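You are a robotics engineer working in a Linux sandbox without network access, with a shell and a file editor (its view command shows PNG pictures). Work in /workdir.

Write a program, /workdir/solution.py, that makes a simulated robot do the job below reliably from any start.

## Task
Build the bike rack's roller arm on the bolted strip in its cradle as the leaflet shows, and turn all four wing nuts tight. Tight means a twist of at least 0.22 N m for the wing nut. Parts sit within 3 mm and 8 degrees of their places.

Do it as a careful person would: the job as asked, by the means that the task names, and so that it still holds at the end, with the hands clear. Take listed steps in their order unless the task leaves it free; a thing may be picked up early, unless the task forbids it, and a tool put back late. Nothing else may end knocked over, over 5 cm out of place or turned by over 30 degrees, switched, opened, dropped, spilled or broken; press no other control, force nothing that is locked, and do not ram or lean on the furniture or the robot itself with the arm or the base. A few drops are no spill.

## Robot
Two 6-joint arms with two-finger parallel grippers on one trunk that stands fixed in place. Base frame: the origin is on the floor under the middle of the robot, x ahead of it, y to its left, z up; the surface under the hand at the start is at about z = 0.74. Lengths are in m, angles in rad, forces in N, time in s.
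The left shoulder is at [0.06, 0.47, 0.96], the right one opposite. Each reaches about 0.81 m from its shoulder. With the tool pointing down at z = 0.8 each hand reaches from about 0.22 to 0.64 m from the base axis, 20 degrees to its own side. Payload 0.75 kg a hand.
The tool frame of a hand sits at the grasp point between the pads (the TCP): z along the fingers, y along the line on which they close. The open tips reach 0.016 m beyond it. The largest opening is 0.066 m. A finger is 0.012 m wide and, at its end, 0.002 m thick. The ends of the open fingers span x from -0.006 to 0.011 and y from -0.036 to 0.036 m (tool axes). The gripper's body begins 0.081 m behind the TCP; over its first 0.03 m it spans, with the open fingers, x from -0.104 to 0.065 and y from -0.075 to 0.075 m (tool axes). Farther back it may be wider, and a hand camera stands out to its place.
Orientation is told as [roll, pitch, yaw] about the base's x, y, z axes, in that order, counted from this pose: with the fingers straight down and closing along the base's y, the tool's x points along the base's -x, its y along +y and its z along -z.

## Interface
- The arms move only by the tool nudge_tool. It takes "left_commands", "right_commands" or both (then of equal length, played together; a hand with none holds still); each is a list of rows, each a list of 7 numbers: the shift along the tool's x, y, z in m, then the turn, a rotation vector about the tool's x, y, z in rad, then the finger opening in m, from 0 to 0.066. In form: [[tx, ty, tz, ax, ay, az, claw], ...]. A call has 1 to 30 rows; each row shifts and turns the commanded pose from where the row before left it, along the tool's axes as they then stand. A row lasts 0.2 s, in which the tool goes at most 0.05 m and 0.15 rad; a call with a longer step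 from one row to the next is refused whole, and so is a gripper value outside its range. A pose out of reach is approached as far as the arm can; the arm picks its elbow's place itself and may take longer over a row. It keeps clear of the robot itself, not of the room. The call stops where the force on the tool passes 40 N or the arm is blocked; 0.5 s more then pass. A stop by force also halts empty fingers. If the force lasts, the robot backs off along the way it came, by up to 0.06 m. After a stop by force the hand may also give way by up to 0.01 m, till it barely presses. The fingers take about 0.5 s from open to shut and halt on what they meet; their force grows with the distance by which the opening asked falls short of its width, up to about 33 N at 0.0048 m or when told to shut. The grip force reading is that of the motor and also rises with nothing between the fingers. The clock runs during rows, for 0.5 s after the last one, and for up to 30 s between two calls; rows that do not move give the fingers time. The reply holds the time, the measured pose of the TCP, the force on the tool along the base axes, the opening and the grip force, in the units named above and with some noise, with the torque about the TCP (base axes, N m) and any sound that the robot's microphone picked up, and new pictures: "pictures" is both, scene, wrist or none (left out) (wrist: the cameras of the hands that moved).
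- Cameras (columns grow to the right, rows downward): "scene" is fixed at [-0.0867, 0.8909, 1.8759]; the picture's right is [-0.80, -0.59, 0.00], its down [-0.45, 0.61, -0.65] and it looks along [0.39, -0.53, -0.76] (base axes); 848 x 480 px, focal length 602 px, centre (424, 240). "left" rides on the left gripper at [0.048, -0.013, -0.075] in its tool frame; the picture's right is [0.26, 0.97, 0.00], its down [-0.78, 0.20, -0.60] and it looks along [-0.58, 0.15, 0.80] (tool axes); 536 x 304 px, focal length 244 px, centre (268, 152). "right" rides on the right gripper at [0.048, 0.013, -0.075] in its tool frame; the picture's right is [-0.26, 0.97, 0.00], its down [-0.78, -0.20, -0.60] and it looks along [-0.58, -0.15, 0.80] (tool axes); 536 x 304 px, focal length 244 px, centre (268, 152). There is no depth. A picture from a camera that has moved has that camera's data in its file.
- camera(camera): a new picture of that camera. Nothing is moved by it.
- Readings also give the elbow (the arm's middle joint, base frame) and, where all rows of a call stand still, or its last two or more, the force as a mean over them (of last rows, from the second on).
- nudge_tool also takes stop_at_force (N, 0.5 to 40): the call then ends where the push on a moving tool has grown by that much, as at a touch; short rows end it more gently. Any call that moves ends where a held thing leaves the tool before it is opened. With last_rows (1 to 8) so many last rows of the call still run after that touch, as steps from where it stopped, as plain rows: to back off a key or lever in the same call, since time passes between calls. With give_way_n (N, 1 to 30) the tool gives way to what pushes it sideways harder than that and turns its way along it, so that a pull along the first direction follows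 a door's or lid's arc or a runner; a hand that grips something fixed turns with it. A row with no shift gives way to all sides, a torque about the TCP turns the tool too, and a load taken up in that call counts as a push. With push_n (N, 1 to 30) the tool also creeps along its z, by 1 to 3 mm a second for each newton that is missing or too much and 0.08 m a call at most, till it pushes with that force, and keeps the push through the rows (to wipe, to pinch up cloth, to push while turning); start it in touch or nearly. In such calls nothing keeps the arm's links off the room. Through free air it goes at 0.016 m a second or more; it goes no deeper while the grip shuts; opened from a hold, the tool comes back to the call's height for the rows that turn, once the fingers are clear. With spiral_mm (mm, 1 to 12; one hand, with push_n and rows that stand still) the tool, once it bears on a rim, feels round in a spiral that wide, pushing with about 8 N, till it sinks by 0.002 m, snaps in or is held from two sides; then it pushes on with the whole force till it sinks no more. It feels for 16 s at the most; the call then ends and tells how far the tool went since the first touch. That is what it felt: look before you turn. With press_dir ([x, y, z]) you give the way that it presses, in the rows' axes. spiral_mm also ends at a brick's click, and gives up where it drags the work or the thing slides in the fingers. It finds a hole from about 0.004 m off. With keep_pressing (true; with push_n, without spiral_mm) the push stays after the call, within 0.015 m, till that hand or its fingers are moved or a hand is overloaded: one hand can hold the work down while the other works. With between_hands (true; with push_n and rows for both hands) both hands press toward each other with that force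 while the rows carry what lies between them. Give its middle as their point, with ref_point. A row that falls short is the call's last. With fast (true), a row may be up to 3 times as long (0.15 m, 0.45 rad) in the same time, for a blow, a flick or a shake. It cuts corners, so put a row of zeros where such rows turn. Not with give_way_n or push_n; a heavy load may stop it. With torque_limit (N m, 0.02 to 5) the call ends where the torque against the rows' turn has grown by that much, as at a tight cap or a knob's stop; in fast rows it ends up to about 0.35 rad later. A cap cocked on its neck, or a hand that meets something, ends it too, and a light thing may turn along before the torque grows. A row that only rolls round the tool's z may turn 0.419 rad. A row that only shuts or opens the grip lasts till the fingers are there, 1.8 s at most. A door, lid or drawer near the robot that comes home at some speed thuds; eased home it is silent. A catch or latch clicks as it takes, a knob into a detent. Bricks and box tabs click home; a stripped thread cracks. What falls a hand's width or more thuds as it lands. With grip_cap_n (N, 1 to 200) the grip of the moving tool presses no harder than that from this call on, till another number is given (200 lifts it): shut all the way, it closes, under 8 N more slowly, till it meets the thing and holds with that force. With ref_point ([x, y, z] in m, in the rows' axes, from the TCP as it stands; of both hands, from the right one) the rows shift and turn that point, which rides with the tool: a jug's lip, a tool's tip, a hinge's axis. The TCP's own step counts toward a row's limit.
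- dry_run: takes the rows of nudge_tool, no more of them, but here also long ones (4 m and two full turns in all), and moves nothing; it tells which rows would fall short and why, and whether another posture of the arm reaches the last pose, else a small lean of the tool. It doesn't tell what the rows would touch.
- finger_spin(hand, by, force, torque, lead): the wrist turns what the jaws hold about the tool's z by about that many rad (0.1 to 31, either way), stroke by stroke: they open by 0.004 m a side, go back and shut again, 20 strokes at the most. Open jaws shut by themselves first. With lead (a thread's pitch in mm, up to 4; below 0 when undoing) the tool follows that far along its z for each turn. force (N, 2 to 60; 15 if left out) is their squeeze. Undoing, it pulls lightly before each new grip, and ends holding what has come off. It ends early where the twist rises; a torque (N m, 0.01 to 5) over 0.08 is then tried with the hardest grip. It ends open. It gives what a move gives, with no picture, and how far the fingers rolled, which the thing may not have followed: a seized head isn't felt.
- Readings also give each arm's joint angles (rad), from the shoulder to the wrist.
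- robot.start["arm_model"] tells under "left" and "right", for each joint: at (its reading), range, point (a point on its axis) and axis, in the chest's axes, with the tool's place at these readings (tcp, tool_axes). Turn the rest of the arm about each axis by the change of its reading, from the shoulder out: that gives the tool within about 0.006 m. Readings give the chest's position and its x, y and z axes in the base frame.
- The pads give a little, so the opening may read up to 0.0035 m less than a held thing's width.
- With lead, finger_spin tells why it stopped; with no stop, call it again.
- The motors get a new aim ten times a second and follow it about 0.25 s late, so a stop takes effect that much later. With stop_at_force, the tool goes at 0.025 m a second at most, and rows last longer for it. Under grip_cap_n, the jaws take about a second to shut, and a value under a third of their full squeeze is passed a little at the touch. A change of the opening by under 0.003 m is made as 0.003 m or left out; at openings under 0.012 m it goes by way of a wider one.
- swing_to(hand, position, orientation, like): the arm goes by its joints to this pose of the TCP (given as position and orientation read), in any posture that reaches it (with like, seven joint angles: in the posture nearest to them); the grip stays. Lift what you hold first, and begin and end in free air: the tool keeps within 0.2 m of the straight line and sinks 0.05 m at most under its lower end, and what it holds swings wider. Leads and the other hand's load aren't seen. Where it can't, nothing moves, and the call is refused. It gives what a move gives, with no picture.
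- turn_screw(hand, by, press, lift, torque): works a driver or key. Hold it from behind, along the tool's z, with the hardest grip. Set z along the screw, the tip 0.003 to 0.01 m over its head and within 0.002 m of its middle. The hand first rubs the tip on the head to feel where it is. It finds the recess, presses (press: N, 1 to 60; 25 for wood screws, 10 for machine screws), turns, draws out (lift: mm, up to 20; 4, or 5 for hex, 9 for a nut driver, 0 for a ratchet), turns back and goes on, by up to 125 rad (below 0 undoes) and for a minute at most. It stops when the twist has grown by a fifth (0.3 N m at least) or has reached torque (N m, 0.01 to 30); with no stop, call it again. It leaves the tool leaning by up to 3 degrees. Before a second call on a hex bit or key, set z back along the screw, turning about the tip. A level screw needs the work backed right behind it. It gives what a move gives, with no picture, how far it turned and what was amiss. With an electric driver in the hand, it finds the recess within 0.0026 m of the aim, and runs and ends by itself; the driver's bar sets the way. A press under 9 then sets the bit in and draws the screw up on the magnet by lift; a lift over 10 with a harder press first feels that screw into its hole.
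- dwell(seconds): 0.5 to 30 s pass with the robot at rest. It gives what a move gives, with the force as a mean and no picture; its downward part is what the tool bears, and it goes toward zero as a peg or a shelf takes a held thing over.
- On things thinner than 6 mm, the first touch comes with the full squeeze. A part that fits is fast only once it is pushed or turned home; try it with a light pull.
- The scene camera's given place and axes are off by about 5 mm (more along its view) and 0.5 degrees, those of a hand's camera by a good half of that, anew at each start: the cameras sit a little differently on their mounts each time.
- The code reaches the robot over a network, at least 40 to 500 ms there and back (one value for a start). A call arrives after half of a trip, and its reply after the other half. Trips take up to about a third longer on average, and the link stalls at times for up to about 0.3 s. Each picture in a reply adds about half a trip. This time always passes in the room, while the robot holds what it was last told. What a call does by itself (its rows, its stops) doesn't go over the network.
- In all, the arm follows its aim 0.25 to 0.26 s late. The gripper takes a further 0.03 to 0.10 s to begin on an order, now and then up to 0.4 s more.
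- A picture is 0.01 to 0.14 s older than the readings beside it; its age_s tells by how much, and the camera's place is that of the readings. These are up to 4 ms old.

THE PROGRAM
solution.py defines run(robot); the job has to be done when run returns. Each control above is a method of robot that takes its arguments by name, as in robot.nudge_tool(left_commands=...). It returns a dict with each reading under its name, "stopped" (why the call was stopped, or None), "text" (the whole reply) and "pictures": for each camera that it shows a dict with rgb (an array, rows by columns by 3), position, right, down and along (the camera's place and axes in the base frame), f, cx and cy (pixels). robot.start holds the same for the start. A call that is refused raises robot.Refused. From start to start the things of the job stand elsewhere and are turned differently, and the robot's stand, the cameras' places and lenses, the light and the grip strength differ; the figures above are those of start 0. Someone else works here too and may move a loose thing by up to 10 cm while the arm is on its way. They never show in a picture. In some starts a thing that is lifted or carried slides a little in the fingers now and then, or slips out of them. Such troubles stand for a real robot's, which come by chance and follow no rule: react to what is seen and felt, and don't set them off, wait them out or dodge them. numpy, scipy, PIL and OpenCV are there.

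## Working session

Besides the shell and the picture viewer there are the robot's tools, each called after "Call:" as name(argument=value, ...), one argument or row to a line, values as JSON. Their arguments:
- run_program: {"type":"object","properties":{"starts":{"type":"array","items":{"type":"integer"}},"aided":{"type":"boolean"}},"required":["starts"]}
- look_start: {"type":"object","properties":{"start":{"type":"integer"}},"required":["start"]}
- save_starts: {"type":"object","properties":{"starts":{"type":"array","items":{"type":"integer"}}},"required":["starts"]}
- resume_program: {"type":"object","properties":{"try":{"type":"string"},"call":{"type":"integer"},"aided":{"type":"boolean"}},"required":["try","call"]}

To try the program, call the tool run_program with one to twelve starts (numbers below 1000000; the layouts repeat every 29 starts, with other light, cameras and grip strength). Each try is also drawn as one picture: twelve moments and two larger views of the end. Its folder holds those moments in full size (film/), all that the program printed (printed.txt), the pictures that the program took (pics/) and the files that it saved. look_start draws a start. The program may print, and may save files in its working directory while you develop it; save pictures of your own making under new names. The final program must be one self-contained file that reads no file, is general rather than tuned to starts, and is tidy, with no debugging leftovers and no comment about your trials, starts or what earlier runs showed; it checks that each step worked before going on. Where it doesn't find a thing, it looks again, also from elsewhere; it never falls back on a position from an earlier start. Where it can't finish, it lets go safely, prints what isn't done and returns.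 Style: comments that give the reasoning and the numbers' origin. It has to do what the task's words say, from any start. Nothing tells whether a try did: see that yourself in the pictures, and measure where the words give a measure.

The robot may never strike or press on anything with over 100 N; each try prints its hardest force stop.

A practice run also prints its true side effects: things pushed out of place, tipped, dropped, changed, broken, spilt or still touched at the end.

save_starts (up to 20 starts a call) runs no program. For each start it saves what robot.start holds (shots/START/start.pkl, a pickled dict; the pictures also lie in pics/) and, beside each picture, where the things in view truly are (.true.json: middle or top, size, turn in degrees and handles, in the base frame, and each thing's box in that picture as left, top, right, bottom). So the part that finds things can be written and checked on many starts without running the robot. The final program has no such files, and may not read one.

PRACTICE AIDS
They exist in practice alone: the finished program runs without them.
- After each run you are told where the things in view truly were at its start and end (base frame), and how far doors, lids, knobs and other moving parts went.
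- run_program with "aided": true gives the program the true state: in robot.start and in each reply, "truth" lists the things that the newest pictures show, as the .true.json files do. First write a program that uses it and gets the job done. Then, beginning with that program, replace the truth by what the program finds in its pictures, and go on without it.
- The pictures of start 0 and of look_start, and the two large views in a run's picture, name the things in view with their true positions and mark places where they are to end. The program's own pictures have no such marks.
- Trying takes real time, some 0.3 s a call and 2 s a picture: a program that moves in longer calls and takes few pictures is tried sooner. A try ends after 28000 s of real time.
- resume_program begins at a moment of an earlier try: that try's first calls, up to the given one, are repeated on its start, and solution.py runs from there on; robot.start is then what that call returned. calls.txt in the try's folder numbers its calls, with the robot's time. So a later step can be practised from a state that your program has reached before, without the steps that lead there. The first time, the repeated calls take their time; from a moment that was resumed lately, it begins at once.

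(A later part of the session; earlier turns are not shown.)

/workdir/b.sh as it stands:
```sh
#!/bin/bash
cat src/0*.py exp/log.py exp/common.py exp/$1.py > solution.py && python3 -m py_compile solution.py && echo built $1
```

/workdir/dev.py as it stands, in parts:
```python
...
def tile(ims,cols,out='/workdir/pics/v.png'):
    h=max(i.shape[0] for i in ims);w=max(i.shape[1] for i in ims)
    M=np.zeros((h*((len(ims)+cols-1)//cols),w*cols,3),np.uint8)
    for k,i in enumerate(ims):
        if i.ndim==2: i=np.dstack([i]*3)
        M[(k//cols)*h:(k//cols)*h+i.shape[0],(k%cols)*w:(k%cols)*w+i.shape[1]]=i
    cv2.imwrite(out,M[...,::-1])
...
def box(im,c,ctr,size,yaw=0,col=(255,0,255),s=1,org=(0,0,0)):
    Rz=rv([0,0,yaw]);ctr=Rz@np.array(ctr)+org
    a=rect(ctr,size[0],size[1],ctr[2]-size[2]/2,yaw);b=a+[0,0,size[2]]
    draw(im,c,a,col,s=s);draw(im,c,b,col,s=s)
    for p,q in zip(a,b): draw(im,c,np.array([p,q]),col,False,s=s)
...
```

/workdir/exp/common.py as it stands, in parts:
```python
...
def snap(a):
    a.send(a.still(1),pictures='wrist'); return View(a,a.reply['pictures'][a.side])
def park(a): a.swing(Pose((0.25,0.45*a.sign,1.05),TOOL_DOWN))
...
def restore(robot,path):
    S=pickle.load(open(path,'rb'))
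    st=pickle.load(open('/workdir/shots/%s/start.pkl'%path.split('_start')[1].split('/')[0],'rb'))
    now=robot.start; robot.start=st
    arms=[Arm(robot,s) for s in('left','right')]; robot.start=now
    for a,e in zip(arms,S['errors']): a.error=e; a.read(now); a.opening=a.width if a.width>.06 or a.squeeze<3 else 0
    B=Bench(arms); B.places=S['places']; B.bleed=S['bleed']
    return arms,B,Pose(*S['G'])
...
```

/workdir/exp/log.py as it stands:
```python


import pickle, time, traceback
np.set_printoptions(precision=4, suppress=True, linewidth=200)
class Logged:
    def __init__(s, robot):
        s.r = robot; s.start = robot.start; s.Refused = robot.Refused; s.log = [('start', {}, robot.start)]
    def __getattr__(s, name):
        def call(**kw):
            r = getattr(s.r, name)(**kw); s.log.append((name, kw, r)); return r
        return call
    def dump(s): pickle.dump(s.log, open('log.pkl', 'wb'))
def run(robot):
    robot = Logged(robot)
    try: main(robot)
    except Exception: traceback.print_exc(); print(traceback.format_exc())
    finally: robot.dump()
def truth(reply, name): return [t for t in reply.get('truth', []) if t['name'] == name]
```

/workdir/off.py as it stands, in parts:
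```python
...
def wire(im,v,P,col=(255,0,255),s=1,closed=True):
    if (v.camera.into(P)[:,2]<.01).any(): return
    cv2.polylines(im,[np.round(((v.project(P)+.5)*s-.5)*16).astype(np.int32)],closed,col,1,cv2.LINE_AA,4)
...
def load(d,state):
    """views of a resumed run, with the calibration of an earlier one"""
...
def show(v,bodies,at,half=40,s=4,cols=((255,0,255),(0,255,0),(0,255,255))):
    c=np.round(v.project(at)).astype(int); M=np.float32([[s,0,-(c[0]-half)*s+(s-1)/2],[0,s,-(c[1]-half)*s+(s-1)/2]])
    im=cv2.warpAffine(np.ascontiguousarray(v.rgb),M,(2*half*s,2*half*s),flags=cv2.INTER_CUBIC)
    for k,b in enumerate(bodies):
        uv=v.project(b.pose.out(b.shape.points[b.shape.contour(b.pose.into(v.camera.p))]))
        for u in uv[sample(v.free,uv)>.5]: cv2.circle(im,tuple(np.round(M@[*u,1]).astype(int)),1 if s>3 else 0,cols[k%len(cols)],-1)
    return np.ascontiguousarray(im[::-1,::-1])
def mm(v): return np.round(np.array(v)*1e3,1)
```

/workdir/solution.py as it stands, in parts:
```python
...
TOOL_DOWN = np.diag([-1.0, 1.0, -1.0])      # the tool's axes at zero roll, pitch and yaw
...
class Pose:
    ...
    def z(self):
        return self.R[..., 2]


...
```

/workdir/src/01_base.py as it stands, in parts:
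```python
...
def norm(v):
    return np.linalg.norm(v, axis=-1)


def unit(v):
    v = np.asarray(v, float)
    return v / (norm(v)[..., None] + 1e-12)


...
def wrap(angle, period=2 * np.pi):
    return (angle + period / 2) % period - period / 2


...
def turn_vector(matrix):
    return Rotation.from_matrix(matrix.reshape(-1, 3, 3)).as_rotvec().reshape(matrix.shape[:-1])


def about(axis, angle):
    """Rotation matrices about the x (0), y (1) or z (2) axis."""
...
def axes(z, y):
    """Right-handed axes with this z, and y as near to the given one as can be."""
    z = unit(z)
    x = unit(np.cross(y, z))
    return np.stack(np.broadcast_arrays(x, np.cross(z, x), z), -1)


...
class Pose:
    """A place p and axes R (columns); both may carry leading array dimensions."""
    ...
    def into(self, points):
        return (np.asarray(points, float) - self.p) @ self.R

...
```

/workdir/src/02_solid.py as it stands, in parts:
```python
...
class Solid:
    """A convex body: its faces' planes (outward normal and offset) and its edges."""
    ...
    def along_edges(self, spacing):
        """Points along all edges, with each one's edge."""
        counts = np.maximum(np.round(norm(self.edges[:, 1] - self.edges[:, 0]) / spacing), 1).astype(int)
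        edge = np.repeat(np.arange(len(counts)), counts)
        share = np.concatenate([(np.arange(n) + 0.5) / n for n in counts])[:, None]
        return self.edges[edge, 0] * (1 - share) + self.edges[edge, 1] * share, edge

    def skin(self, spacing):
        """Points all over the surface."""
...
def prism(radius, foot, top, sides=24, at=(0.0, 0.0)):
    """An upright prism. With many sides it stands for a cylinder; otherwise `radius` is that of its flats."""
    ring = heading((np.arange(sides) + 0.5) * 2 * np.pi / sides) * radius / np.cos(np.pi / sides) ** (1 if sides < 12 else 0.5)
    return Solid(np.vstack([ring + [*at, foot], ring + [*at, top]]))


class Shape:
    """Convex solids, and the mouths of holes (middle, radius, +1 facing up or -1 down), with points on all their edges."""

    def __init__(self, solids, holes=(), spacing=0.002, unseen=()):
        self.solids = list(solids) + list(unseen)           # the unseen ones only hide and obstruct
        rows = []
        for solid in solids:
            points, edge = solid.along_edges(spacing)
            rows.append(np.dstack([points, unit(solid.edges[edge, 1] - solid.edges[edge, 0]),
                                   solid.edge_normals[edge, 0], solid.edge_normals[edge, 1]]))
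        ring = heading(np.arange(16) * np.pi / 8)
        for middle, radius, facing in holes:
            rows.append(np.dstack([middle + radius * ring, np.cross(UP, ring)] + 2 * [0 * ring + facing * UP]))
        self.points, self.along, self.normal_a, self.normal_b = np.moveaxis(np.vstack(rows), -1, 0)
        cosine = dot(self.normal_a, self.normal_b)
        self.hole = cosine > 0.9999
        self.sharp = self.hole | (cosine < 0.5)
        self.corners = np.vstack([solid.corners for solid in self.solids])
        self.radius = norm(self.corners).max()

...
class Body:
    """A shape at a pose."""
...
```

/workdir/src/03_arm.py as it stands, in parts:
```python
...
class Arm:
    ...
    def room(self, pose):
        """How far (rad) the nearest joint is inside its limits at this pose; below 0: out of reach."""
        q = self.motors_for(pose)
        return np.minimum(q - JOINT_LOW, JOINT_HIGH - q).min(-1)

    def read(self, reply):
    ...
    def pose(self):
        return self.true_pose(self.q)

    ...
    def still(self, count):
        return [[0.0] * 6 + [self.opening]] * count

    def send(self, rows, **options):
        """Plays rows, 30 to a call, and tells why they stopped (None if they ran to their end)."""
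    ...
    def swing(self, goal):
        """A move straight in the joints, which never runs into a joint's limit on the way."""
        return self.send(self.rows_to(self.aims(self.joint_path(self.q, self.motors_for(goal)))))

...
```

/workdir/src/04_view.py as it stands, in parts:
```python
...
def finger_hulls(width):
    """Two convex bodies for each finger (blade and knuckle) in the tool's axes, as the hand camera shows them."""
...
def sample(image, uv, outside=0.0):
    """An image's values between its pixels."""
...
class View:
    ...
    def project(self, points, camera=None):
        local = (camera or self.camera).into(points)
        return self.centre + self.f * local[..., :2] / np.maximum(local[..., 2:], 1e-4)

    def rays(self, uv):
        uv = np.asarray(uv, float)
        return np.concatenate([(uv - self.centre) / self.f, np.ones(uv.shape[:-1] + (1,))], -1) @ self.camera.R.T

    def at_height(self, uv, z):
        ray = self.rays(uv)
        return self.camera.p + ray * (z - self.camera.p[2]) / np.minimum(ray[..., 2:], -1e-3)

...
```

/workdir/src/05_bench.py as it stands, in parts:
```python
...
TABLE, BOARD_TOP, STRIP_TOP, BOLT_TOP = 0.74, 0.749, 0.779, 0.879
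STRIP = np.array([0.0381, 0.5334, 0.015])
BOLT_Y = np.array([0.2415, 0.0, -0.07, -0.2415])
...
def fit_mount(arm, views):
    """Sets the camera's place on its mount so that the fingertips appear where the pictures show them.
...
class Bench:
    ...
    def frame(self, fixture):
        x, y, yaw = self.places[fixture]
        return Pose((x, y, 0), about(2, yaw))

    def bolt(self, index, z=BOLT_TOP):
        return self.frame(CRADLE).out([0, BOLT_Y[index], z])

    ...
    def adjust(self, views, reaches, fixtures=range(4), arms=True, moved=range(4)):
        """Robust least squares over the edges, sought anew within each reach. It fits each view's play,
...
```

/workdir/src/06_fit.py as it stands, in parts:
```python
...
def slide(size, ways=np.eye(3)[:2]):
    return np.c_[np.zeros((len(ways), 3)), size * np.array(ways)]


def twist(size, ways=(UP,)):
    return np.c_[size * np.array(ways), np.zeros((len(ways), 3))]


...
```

View /workdir/pics/v.png

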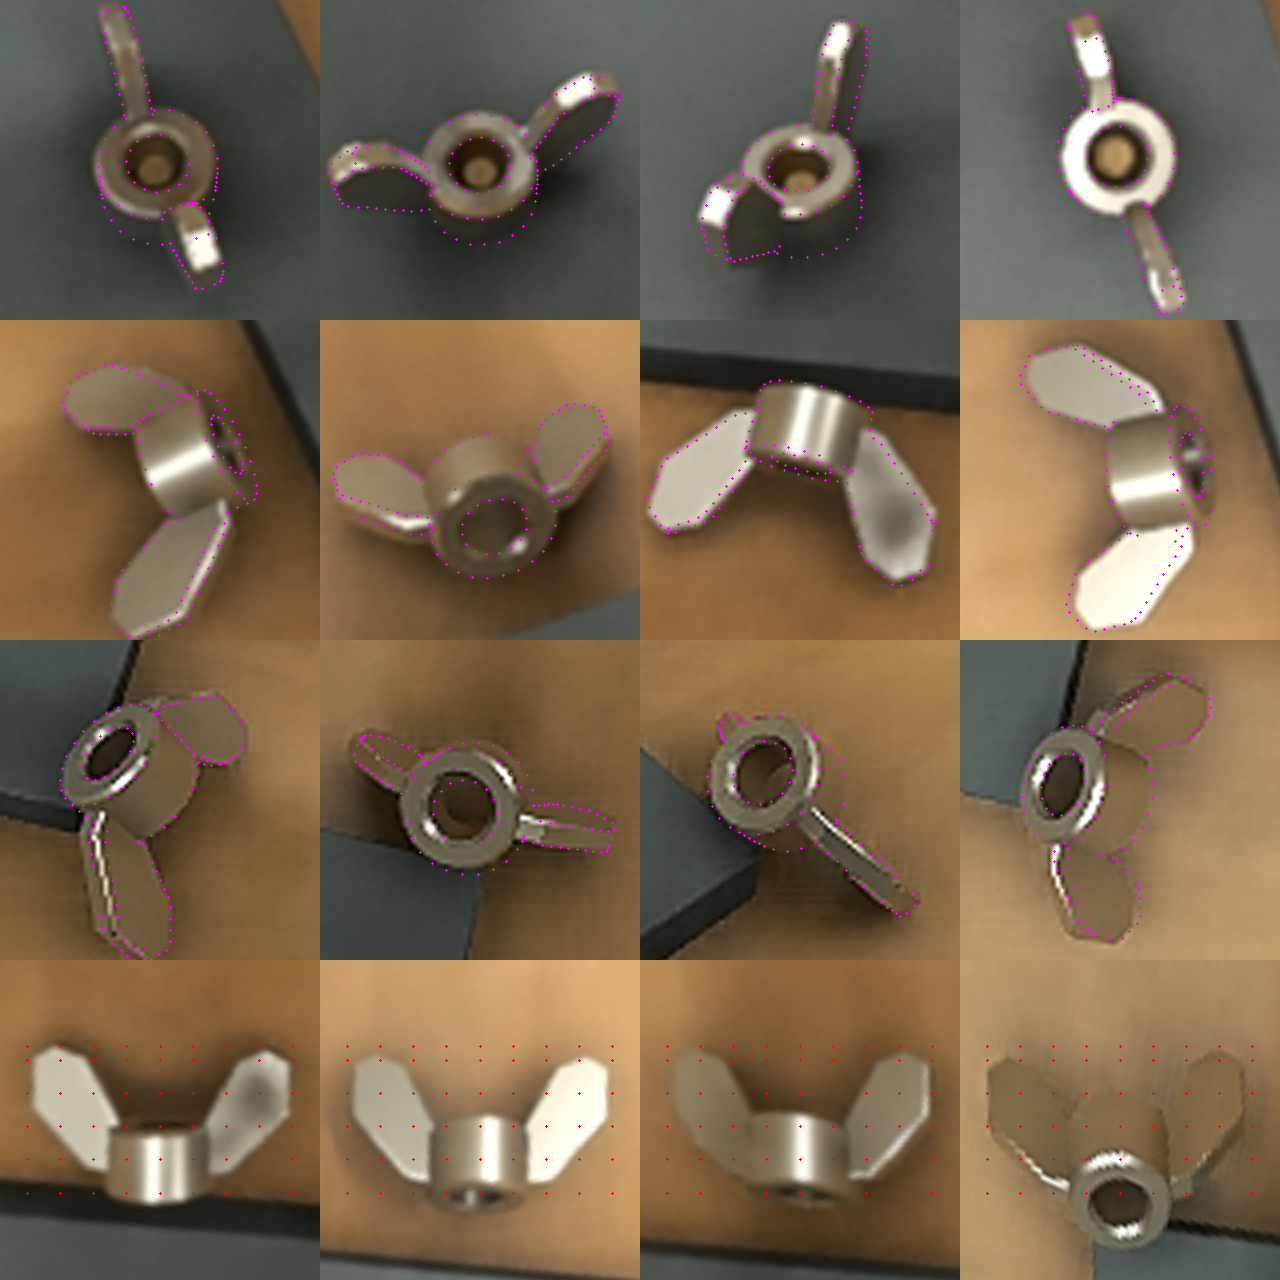

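```bash
cd /workdir && cat > t12.py <<'E'
from off import *
arms,B,G,V=load('runs/010_start1','runs/008_start1')
def nutshape(x):
    x=np.array(x)*1e-3; th,hub,R,hole,foot=x[:5]; W=x[5:].reshape(-1,2)
    return Shape([prism(R,-.011+foot,-.011+hub)]+[Solid([[s*r,y,z-.011] for r,z in W for y in(-th/2,th/2)]) for s in(1,-1)],[((0,0,-.011+foot),hole,-1),((0,0,-.011+hub),hole,1)],.0015)
x=np.array([3,10,7.7,4.3,0, 7,2.2,10,2.7,19.2,13.5,19.2,18.8,15.7,21,11.7,19,6.3,10]); S=nutshape(x); P=[]
for k,(c,yaw,tilt) in enumerate((([.357,-.409,.76],-176,0),([.359,-.291,.747],180,117),([.309,.348,.75],-8,140))):
    F=max((Fit(Body(S,Pose(G.out(c),about(2,np.radians(yaw))@about(0,np.radians(sg*tilt)))),V[4*k:4*k+4],[slide(.002,np.eye(3)),twist(.1,np.eye(3))]) for sg in(1,-1)),key=lambda f:f.share); P.append(F.pose)
def ev(x,upd=False):
    S=nutshape(x); F=[Fit(Body(S,p),V[4*k:4*k+4],[slide(.001,np.eye(3)),twist(.03,np.eye(3))],tries=1,stages=1) for k,p in enumerate(P)]
    if upd: P[:]=[f.pose for f in F]
    return np.mean([f.share for f in F])
best=ev(x,True); print(best)
for d in(.4,.3,.2,.15):
    for i in range(len(x)):
        if i==4: continue
        for s in(d,-d):
            y=x.copy(); y[i]+=s; e=ev(y)
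            if e>best+.0008: best=e; x=y; break
    best=ev(x,True); print(best,x.round(2).tolist())
print([mm(p.p[2]) for p in P],[np.degrees(np.arccos(p.z[2])) for p in P])
E
python3 t12.py
cat > t13.py <<'E'
from off import *
arms,B,G,V=load('runs/008_start1','runs/008_start1')
B.mounts={a:fit_mount(a,[v for v in V if v.arm is a][:6]) for a in arms}; B.adjust(V,(3,2))
T={}
for v in V:
    for t in v.truth: T[tuple(t['centre'])]=t
K={'nylon washer':(.012,.005,24),'rack roller':(.0175,.06,24),'short spacer':(.019,.028,8),'long spacer':(.019,.071,8),'rope pulley':(.025,.014,24)}
def mk(r,h,n,hole=.0045): return Shape([prism(r,-h/2,h/2,n)],[((0,0,s*h/2),hole,s) for s in(1,-1)],.003)
out=[]
for t in T.values():
    if t['name'] not in K: continue
    r,h,n=K[t['name']]; c=G.out(t['centre']); vs=sorted([v for v in V if sample(v.free,v.project(c))>.9],key=lambda v:norm(v.camera.p-c))[:5]
    F=Fit(Body(mk(r,h,n),Pose(c,about(2,np.radians(t['yaw'])))),vs,[slide(.002,np.eye(3)),twist(.3 if n==8 else 0)])
    f=lambda *a:Fit(Body(mk(*a),F.pose),vs,[slide(.0005,np.eye(3)),twist(.03 if n==8 else 0)],tries=1,stages=2).share
    D=np.arange(-8,9)*.00025
    print(t['name'],round(F.share,2),mm(F.pose.p-c),'yaw',round(np.degrees(wrap(np.arctan2(F.pose.R[1,0],F.pose.R[0,0])-np.radians(t['yaw']),np.pi/4))),'r',mm(r+D[np.argmax([f(r+d,h,n) for d in D])]),'h',mm(h+D[np.argmax([f(r,h+d,n) for d in D])]),'hole',mm(.0045+D[np.argmax([f(r,h,n,.0045+d) for d in D])]))
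    if len(out)<16 and (t['name']!='nylon washer' or len(out)<4): out+=[show(v,[F],F.pose.p,32,4) for v in vs[:2]]
tile(out,5)
E
python3 t13.py
```

```text
0.569192809995312
0.5991728239837627 [3.4, 9.6, 7.7, 3.9, 0.0, 7.0, 2.2, 10.4, 2.3, 19.6, 13.1, 19.2, 19.2, 15.7, 21.0, 11.3, 19.0, 6.7, 10.0]
0.616313760522133 [3.1, 9.3, 7.7, 4.2, 0.0, 7.0, 2.2, 10.7, 2.3, 19.6, 12.8, 18.9, 19.2, 15.7, 21.0, 11.3, 19.0, 6.7, 10.0]
0.6208694880758697 [3.1, 9.3, 7.9, 4.2, 0.0, 7.0, 2.2, 10.7, 2.3, 19.6, 12.6, 18.9, 19.2, 15.7, 21.0, 11.3, 19.0, 6.7, 10.0]
0.6194968732323555 [3.1, 9.3, 7.9, 4.2, 0.0, 7.0, 2.2, 10.7, 2.3, 19.6, 12.6, 18.9, 19.2, 15.7, 21.0, 11.3, 19.0, 6.7, 10.0]
[np.float64(760.8), np.float64(746.6), np.float64(749.6)] [np.float64(1.235890416692384), np.float64(116.42447674688144), np.float64(140.59531618727354)]
rack roller 0.79 [-0.3  0.5 -2. ] yaw 0 r 17.2 h 58.5 hole 4.8
nylon washer 0.86 [-0.1  0.6 -0.4] yaw 0 r 12.0 h 3.0 hole 4.5
nylon washer 0.86 [-0.3  0.9  0.1] yaw 0 r 12.0 h 3.3 hole 4.5
short spacer 0.55 [ 0.4  0.8 -1. ] yaw 1 r 17.8 h 26.0 hole 4.2
rack roller 0.79 [ 0.  -0.3 -0. ] yaw 0 r 17.8 h 58.8 hole 4.2
nylon washer 0.82 [-0.3 -0.2  0. ] yaw 0 r 12.5 h 3.5 hole 4.2
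nylon washer 0.81 [-0.4  0.   0.7] yaw 0 r 12.2 h 3.3 hole 4.2
short spacer 0.55 [ 1.   0.1 -0.5] yaw 5 r 17.8 h 26.0 hole 3.8
rope pulley 0.76 [ 0.5 -0.6  0.7] yaw 0 r 25.0 h 12.0 hole 3.5
long spacer 0.53 [0.2 2.1 0.2] yaw 21 r 17.8 h 69.0 hole 3.0
```

View /workdir/pics/v.png

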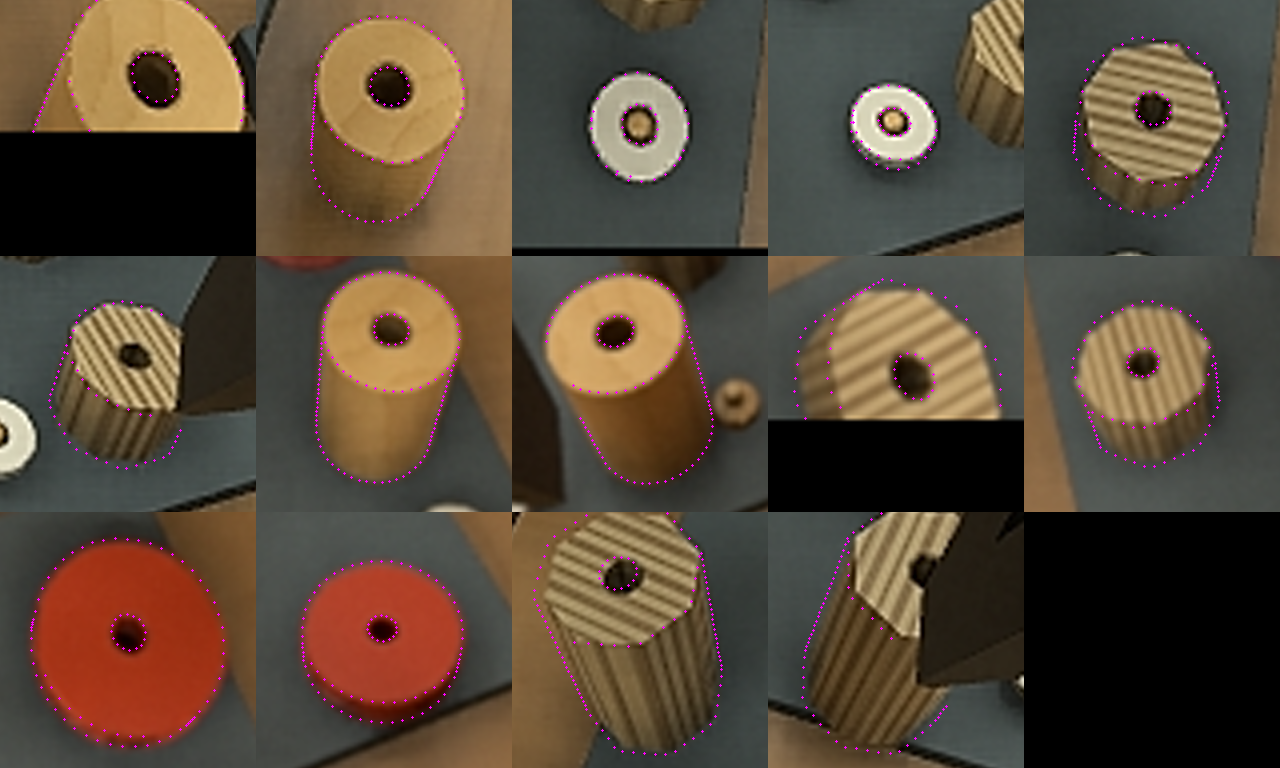

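```bash
cd /workdir && cat > exp/e12.py <<'E'
def main(robot):
    arms,B,G=restore(robot,'/workdir/runs/008_start1/state.pkl'); l,r=arms
    # left camera looks level at the right gripper
    z=unit([.25,-1,-.45]); l.swing(Pose((.33,.13,1.06),axes(z,[1,0,0])))
    print(l.room(Pose((.33,.13,1.06),axes(z,[1,0,0]))))
    for h in(0,.8,1.57,-1.57):
        r.swing(Pose((.38,-.13,.98),about(2,h)@TOOL_DOWN)); r.send(r.still(1)); snap(l)
    park(r)
    for y in (.2,):
        l.swing(Pose((.4,.3,1.05),about(2,-.6)@about(1,-.3)@TOOL_DOWN)); snap(l)
        l.swing(Pose((.6,.42,1.0),about(2,-1.3)@about(1,-.4)@TOOL_DOWN)); snap(l)
E
./b.sh e12
```

```text
built e12
```

Call:
resume_program(
  try="008_start1",
  call=118,
)

```text
start 1: the program ran to its end; ended at 240 s after 18 calls; force stops 0; side effects: none; picture: runs/016_start1/film.png
truly, at the start (base frame, m): top strip middle [0.573, -0.003, 0.768], turned -86.0 degrees; rack roller middle [0.393, 0.307, 0.77], turned 65.0 degrees; nylon washer middle [0.41, 0.387, 0.759], turned -90.0 degrees; nylon washer middle [0.41, 0.453, 0.759], turned -90.0 degrees; short spacer middle [0.454, 0.391, 0.763], turned 0.0 degrees; rack roller middle [0.471, -0.396, 0.779], turned -73.0 degrees; nylon washer middle [0.422, -0.338, 0.759], turned -86.0 degrees; nylon washer middle [0.427, -0.404, 0.759], turned -86.0 degrees; short spacer middle [0.491, -0.333, 0.763], turned -86.0 degrees; rope pulley middle [0.554, -0.398, 0.756], turned 74.0 degrees; long spacer middle [0.459, 0.469, 0.784], turned -11.0 degrees; wing nut middle [0.346, 0.476, 0.757], turned -63.0 degrees; wing nut middle [0.309, 0.348, 0.75], turned -8.0 degrees; wing nut middle [0.359, -0.291, 0.747], turned 180.0 degrees;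 wing nut middle [0.357, -0.409, 0.76], turned -176.0 degrees; bolted strip middle [0.47, 0.03, 0.823], turned -90.0 degrees
truly, at the end (base frame, m): top strip middle [0.573, -0.003, 0.768], turned -86.0 degrees; rack roller middle [0.393, 0.307, 0.77], turned 65.0 degrees; nylon washer middle [0.41, 0.387, 0.759], turned -90.0 degrees; nylon washer middle [0.41, 0.453, 0.759], turned -90.0 degrees; short spacer middle [0.454, 0.391, 0.763], turned 0.0 degrees; rack roller middle [0.471, -0.396, 0.779], turned -73.0 degrees; nylon washer middle [0.422, -0.338, 0.759], turned -86.0 degrees; nylon washer middle [0.427, -0.404, 0.759], turned -86.0 degrees; short spacer middle [0.491, -0.333, 0.763], turned -86.0 degrees; rope pulley middle [0.554, -0.398, 0.756], turned 74.0 degrees; long spacer middle [0.459, 0.469, 0.784], turned -11.0 degrees; wing nut middle [0.346, 0.476, 0.757], turned -63.0 degrees; wing nut middle [0.309, 0.348, 0.75], turned -8.0 degrees; wing nut middle [0.359, -0.291, 0.747], turned 180.0 degrees; wing nut middle [0.357, -0.409, 0.76], turned -176.0 degrees; left peg board middle [0.445, 0.42, 0.751], turned -90.0 degrees
0.3846735039504351
```

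```bash
cd /workdir && cat > t14.py <<'E'
from off import *
arms,B,G,V=load('runs/016_start1','runs/008_start1'); L=pickle.load(open('runs/016_start1/log.pkl','rb')); out=[]
for v in V:
    r=arms[1]; r.read(L[v.call][2]); im=cv2.resize(v.rgb,None,fx=1.3,fy=1.3); im=(255*(im/255.)**.7).astype(np.uint8)
    for s in (box((-.104,.065),(-.075,.075),(-.111,-.081)),):
        for e in s.edges: wire(im,v,r.pose.out(e),s=1.3)
    out.append(im[::-1,::-1])
tile(out,2)
E
python3 t14.py
```

```text
(no output)
```

View /workdir/pics/v.png

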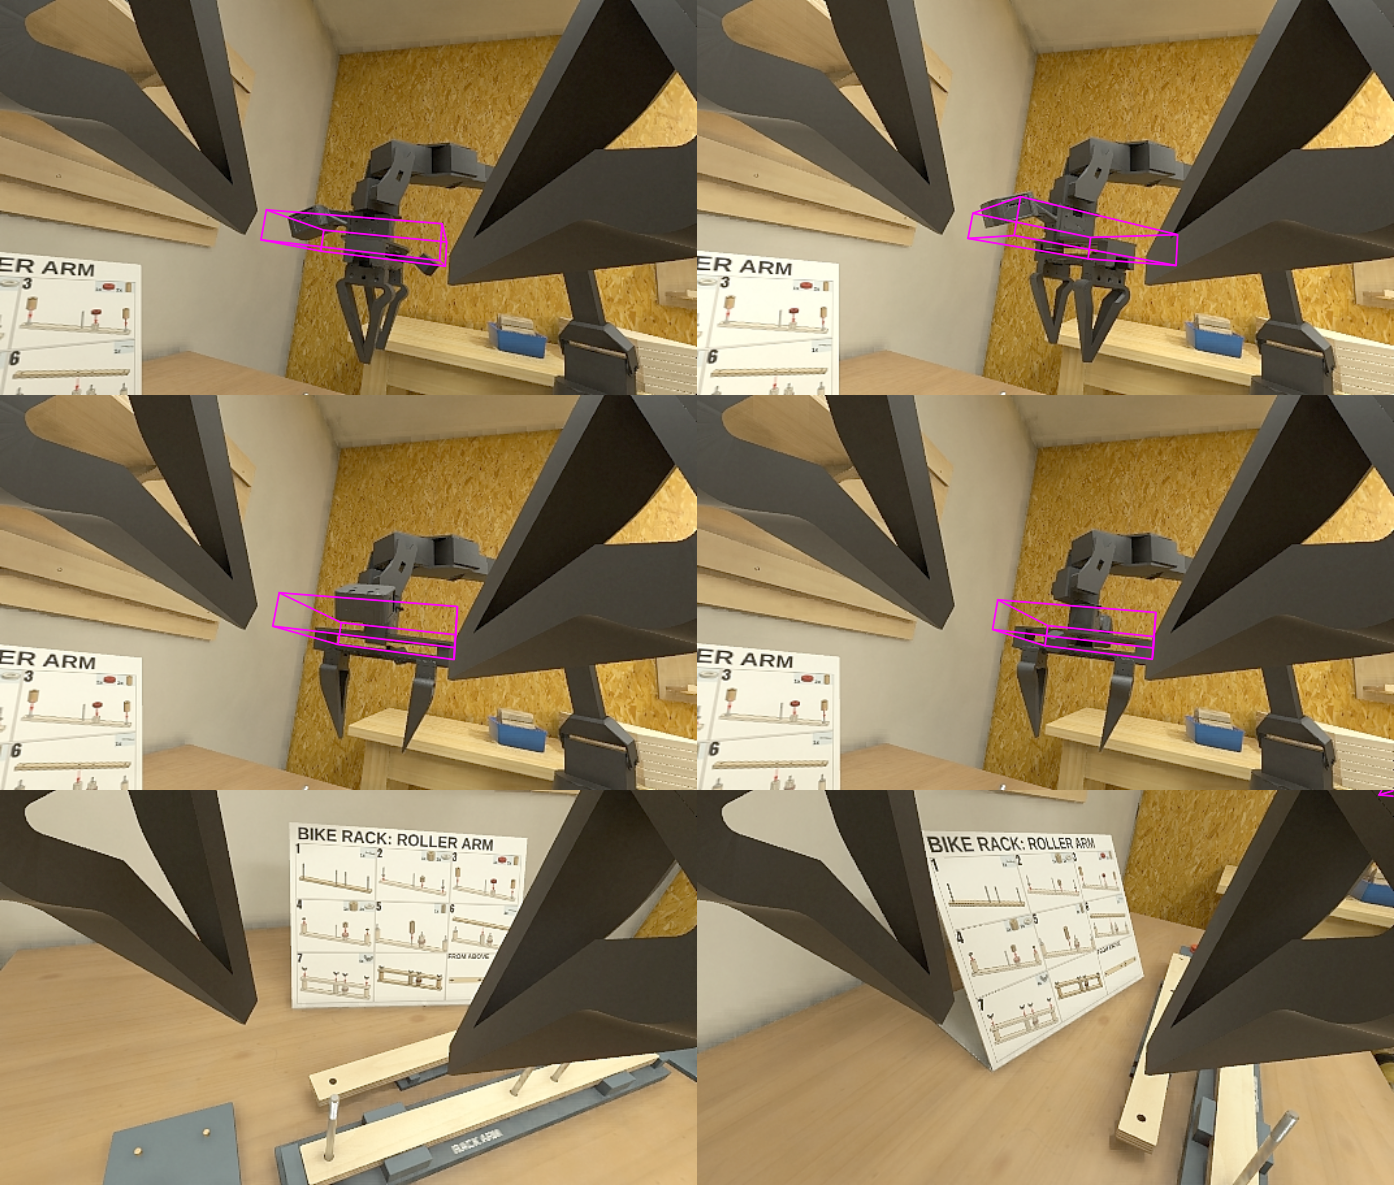

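```bash
cd /workdir && cat > t14.py <<'E'
from off import *
arms,B,G,V=load('runs/016_start1','runs/008_start1'); L=pickle.load(open('runs/016_start1/log.pkl','rb')); out=[]
for v in (V[0],V[2],V[3]):
    r=arms[1]; r.read(L[v.call][2]); s=3.2; im=cv2.resize(v.rgb,None,fx=s,fy=s,interpolation=cv2.INTER_CUBIC); im=(255*(im/255.)**.55).astype(np.uint8)
    for b in (box((-.04,.022),(-.075,.075),(-.1,-.081)),box((-.028,.025),(-.03,.03),(-.2,-.1)),box((-.106,-.028),(-.024,.024),(-.14,-.095)),box((.022,.065),(0.001,.025),(-.097,-.066))):
        for e in b.edges: wire(im,v,r.pose.out(e),s=s)
    for h in finger_hulls(.066)[:2]:
        for e in Solid(h).edges: wire(im,v,r.pose.out(e),(0,255,255),s=s)
    out.append(im[int(15*s):int(200*s),int(175*s):int(350*s)][::-1,::-1])
tile(out,3)
# leaflet corners by triangulation
def ray(v,x,y,ox,oy): return v.camera.p,unit(v.rays([535-(x-ox)/1.3,303-(y-oy)/1.3]))
def tri(rs):
    A=sum(np.eye(3)-np.outer(d,d) for p,d in rs); b=sum((np.eye(3)-np.outer(d,d))@p for p,d in rs); return np.linalg.solve(A,b)
print(tri([ray(V[4],292,1007,0,790),ray(V[5],993,1070,697,790)]), tri([ray(V[5],1112,835,697,790),ray(V[0],140,265,0,0)]))
print(V[5].at_height([535-(1143-697)/1.3,303-(977-790)/1.3],.74))
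E
python3 t14.py
```

```text
[0.7439 0.2527 0.7466] [ 0.7948 -0.1906  0.9983]
[ 0.6519 -0.1532  0.74  ]
```

View /workdir/pics/v.png

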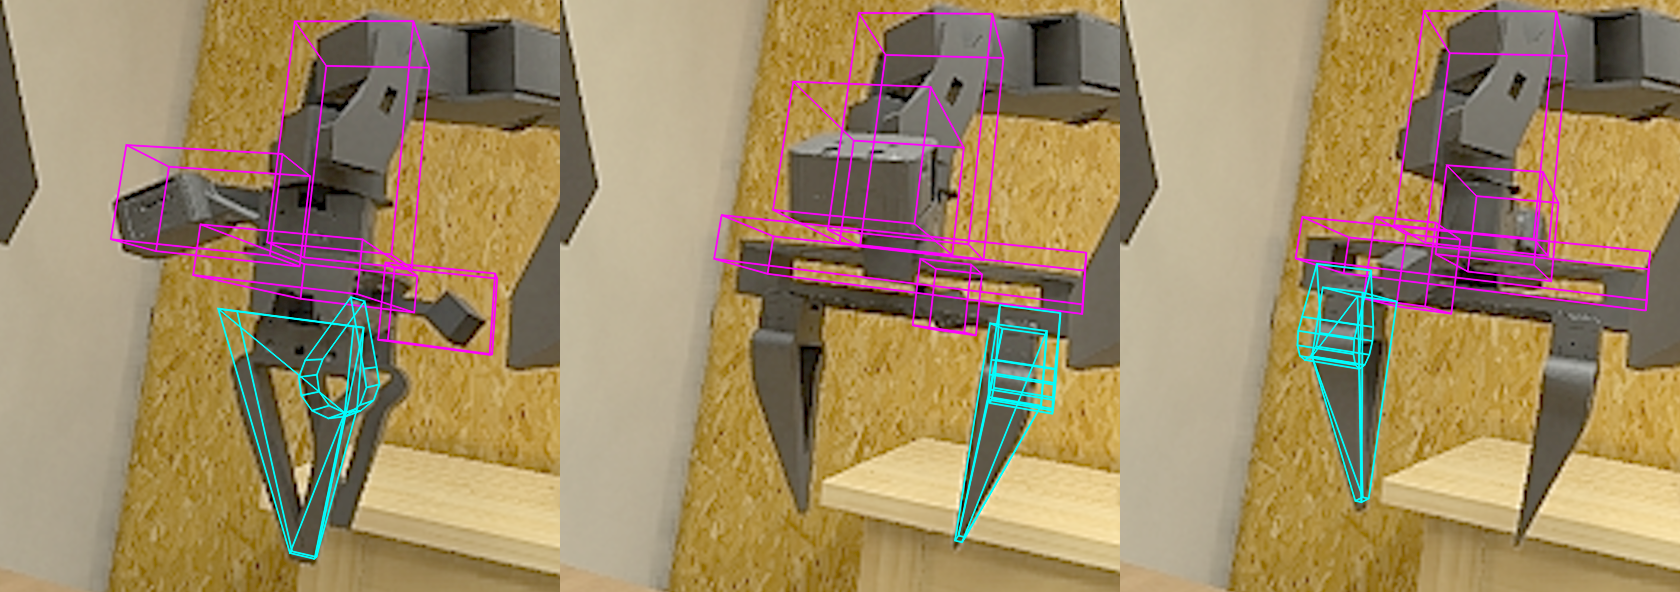

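```bash
cd /workdir
python3 - <<'E'
s=open('/workdir/src/02_solid.py').read()
s=s.replace('''    def __init__(self, solids, holes=(), spacing=0.002, unseen=()):
        self.solids = list(solids) + list(unseen)           # the unseen ones only hide and obstruct
        rows = []
        for solid in solids:
            points, edge = solid.along_edges(spacing)
''','''    def __init__(self, solids, holes=(), spacing=0.002, within=np.inf):
        self.solids, rows = list(solids), []
        for solid, step in zip(solids, np.broadcast_to(spacing, len(solids))):
            points, edge = solid.along_edges(step)
''')
s=s.replace('''        self.points, self.along, self.normal_a, self.normal_b = np.moveaxis(np.vstack(rows), -1, 0)
''','''        rows = np.vstack(rows)
        self.points, self.along, self.normal_a, self.normal_b = np.moveaxis(rows[norm(rows[..., 0]) < within], -1, 0)
''')
open('/workdir/src/02_solid.py','w').write(s)
E
cat > src/07_parts.py <<'E'


# ---------------------------------------------------------------- the parts

class Kind:
    """A kind of part, with its hole along z and its origin in the middle. `width` is what the fingers span.
    The sizes are those measured in close pictures; `bevel` is what its rounded edges take off the visible length."""

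    def __init__(self, name, width, length, sides=24, bevel=0.0006, shape=None):
        self.name, self.width, self.length, self.sides = name, width, length, sides
        end = length / 2 - bevel
        self.shape = shape or Shape([prism(width / 2, -end, end, sides)],
                                    [((0, 0, way * length / 2), 0.0043, way) for way in (1, -1)], 0.003)
        self.skin = np.vstack([solid.skin(0.008) for solid in self.shape.solids])


WING = np.array([(7.0, -8.8), (10.7, -8.7), (19.5, 1.7), (19.0, 8.2), (15.7, 10.2), (11.3, 8.0), (6.7, -1.0)]) / 1000
NUT = Kind("wing nut", 0.039, 0.022, sides=2, shape=Shape(
    [prism(0.0078, -0.011, -0.0016)] + [Solid([[way * x, y, z] for x, z in WING for y in (-0.0015, 0.0015)]) for way in (1, -1)],
    [((0, 0, -0.011), 0.0042, -1), ((0, 0, -0.0016), 0.0042, 1)], 0.0015))
WASHER = Kind("washer", 0.024, 0.005)
ROLLER = Kind("roller", 0.035, 0.06)
PULLEY = Kind("pulley", 0.05, 0.014)
SHORT = Kind("short spacer", 0.0353, 0.028, sides=8, bevel=0.0003)
LONG = Kind("long spacer", 0.0353, 0.071, sides=8, bevel=0.0003)

BOLT_TIP = BOLT_TOP + 0.004             # a part first touches the bolt's rounded end here
STRIP_SHAPE = Shape([box(*np.outer(STRIP / 2, (-1, 1)))],
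                    [((0, y, way * STRIP[2] / 2), 0.0043, way) for y in BOLT_Y for way in (1, -1)], 0.006)


def bolt_site(index):
    """One bolt with the strip near it; the origin is the bolt's top."""
    foot = STRIP_TOP - BOLT_TOP
    strip = box((-STRIP[0] / 2, STRIP[0] / 2), np.array([-0.5, 0.5]) * STRIP[1] - BOLT_Y[index], (foot - STRIP[2], foot))
    bolts = [prism(0.004, foot, 0, at=(0, y - BOLT_Y[index])) for y in BOLT_Y]
    return Shape([strip] + bolts, [((0, y - BOLT_Y[index], foot), 0.0048, 1) for y in BOLT_Y],
                 [0.005] + [0.002 if k == index else 0.005 for k in range(4)], within=0.19)


BOLT_SITES = [bolt_site(index) for index in range(4)]
E
cat > t15.py <<'E'
from off import *
out=[]
for run,idx,K,name,which in (('009',0,WASHER,'nylon washer',[4,5,6,7,8,9,10,11]),('011',3,NUT,'wing nut',[1,2,3,4,5,6,7]),('013',3,NUT,'wing nut',[1,2,3,4,5,6,7,8,9])):
    arms,B,G,V=load(f'runs/{run}_start1','runs/008_start1')
    for k in which:
        v=V[k]; b=B.bolt(idx); t=min((t for t in v.truth if t['name']==name),key=lambda t:norm(G.out(t['centre'])-v.tool.p)); c=G.out(t['centre'])
        R=v.tool.R@TOOL_DOWN@about(2,np.pi/2); t0=time.time()
        H=Fit(Body(K.shape,Pose(v.tool.out([.003,0,.012]),R)),[v],[slide(.003,v.tool.R.T[[0,2]]),slide(.0004,v.tool.R.T[[1]]),twist(.15,v.tool.R.T[[1]]),twist(.03,v.tool.R.T[[0,2]])])
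        S=Fit(Body(BOLT_SITES[idx],Pose(b,B.frame(0).R)),[v],[slide(.002,np.eye(3)),twist(.006,np.eye(3))],[Body(K.shape,H.pose)])
        print(run,k,'bolt',mm(S.pose.p-b),mm(turn_vector(S.pose.R@B.frame(0).R.T)),round(S.share,2),S.count,mm(np.sqrt(np.diag(S.doubt)[3:])),'| hand',mm(v.tool.into(H.pose.p)),np.degrees(turn_vector(v.tool.R.T@H.pose.R@R.T@v.tool.R))[:2].round(),round(H.share,2),'err',mm(H.pose.p-c),t['tilt'],round(time.time()-t0,2))
        if k in(4,6): out.append(show(v,[H,S],v.tool.out([.003,0,.04]),75,2))
tile(out,6)
E
python3 t15.py
```

```text
009 4 bolt [-1.4 -0.9  1.4] [ 0.8  2.3 -0.1] 0.79 160 [0.7 0.3 1.1] | hand [ 7.   0.2 12.7] [ 0. -4.] 0.75 err [-1.4 -1.6 -2.3] 1 0.18
009 5 bolt [-1.9 -0.8  1.4] [1.4 0.7 1.3] 0.73 160 [0.5 0.2 0.9] | hand [ 7.3  0.1 11.7] [0. 1.] 0.69 err [-1.2 -1.9 -1. ] 0 0.05
009 6 bolt [-0.1 -1.2  1.6] [ 6.1 -2.  -6. ] 0.76 129 [0.6 0.1 0.8] | hand [ 7.1  0.  13.2] [-0. -9.] 0.54 err [-1.2 -0.7 -3.2] 1 0.05
009 7 bolt [-0.1 -0.6  1.5] [ 2.9  0.5 -1.5] 0.74 160 [0.7 0.3 1.1] | hand [ 7.   0.2 12.8] [ 0. -4.] 0.73 err [-1.2 -1.9 -2.5] 1 0.05
009 8 bolt [-0.1 -0.4  1.8] [ 4.2 -0.3 -1.1] 0.75 160 [0.6 0.3 1.1] | hand [ 7.1  0.2 12.6] [ 0. -6.] 0.71 err [-0.5 -1.  -2.5] 1 0.05
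009 9 bolt [ 0.  -0.3  1.7] [ 2.8  0.2 -2.2] 0.74 160 [0.6 0.3 1. ] | hand [6.9 0.3 8.6] [ 0. -9.] 0.68 err [-0.7 -0.8 -3. ] 8 0.06
009 10 bolt [ 0.2 -0.5  1.4] [ 1.6  0.3 -1.8] 0.75 160 [0.6 0.3 1.1] | hand [6.9 0.3 8.7] [  0. -10.] 0.7 err [-0.6 -1.5 -3. ] 8 0.05
009 11 bolt [-0.4 -0.6  1.8] [ 2.   0.5 -2.3] 0.76 160 [0.6 0.3 1. ] | hand [6.7 0.2 8.4] [ 0. -5.] 0.68 err [-1.  -1.1 -3.6] 6 0.05
011 1 bolt [-2.2  1.7  3.6] [ 1.4 -5.2  0.7] 0.7 160 [0.3 0.6 0.8] | hand [ 1.3 -0.  11.9] [0. 1.] 0.59 err [-1.5  1.  -1.3] 1 0.06
011 2 bolt [-2.1  1.9  2.3] [ 0.4 -4.5  2.1] 0.66 160 [0.3 0.6 0.9] | hand [ 1.2 -0.  12.1] [0. 0.] 0.6 err [-1.5  1.2 -0.6] 1 0.05
011 3 bolt [-2.   1.7  3.2] [ 1.  -2.7  0.4] 0.69 160 [0.3 0.6 0.8] | hand [ 0.9 -0.  12.6] [0. 1.] 0.63 err [-1.2  1.9 -2.1] 1 0.05
011 4 bolt [-1.9  1.9  2.8] [ 0.4 -1.5  0.1] 0.7 160 [0.3 0.6 0.8] | hand [ 1.  -0.1 12.6] [0. 1.] 0.62 err [-0.9  2.1 -1.3] 1 0.06
011 5 bolt [-2.   1.3  1.7] [-5.8  0.1 -4.8] 0.61 137 [0.6 0.4 1.4] | hand [ 1.2 -0.1 12.4] [-0.  1.] 0.61 err [-0.5  1.2 -1. ] 1 0.06
011 6 bolt [-2.3  1.   3.3] [-2.9  4.5 -1.8] 0.63 146 [0.7 0.3 1.3] | hand [ 1.5  0.  11.4] [0. 1.] 0.56 err [-0.9  1.1 -0.4] 0 0.06
011 7 bolt [-1.6  0.2  2.9] [-1.6  5.7 -2. ] 0.63 117 [0.4 0.7 1.4] | hand [ 1.1 -0.1 12.4] [0. 2.] 0.62 err [-0.4  0.6 -1.5] 0 0.06
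013 1 bolt [-2.3  1.6  2.6] [ 0.5  0.5 -1.2] 0.69 160 [0.3 0.6 0.8] | hand [ 1.  -0.2 13.7] [1. 1.] 0.66 err [-1.2  1.9 -1.2] 0 0.06
013 2 bolt [-3.3  1.5  3.4] [ 1.  -3.8 -0.7] 0.68 160 [0.3 0.6 0.8] | hand [ 1.4 -0.1 13.1] [1. 2.] 0.65 err [-1.7  1.8 -1.3] 1 0.05
013 3 bolt [-2.3  0.   3.6] [ 1.9 -1.6 -0.4] 0.73 159 [0.4 0.6 1.5] | hand [ 1.7 -0.  12.5] [0. 2.] 0.58 err [-1.1  1.3 -0.3] 16 0.06
013 4 bolt [-2.6  0.1  3.5] [ 2.1 -1.5  0.3] 0.72 152 [0.5 0.6 1.4] | hand [ 1.5 -0.  12.8] [1. 2.] 0.6 err [-1.3  2.  -1. ] 16 0.06
013 5 bolt [-2.6  0.4  4.1] [-0.1 -2.6 -0.3] 0.69 158 [0.4 0.6 1.4] | hand [ 1.3 -0.  13.1] [0. 0.] 0.62 err [-1.1  1.4 -1.8] 13 0.06
013 6 bolt [-2.7  0.8  3.5] [-0.9 -2.6  0.1] 0.64 160 [0.4 0.6 1.5] | hand [ 1.4  0.1 12.7] [-0. -1.] 0.61 err [-0.8  1.4 -0.9] 12 0.06
013 7 bolt [-2.6  0.7  0.9] [ 2.  -4.7 -0. ] 0.67 160 [0.2 0.3 0.7] | hand [ 1.   0.  13.4] [ 0. -1.] 0.63 err [-0.5  1.6 -1.4] 2 0.06
013 8 bolt [-2.6  2.   0.9] [-1.2 -5.   1.9] 0.67 160 [0.3 0.6 0.8] | hand [ 1.4 -0.1 12.8] [ 0. -1.] 0.62 err [-1.4  1.8 -1.4] 2 0.06
013 9 bolt [-2.7  1.3  3.4] [ 0.2 -3.5  0.8] 0.66 160 [0.3 0.6 0.8] | hand [ 1.9 -0.  12.3] [-0. 10.] 0.61 err [-0.8  1.8 -1.2] 9 0.06
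```

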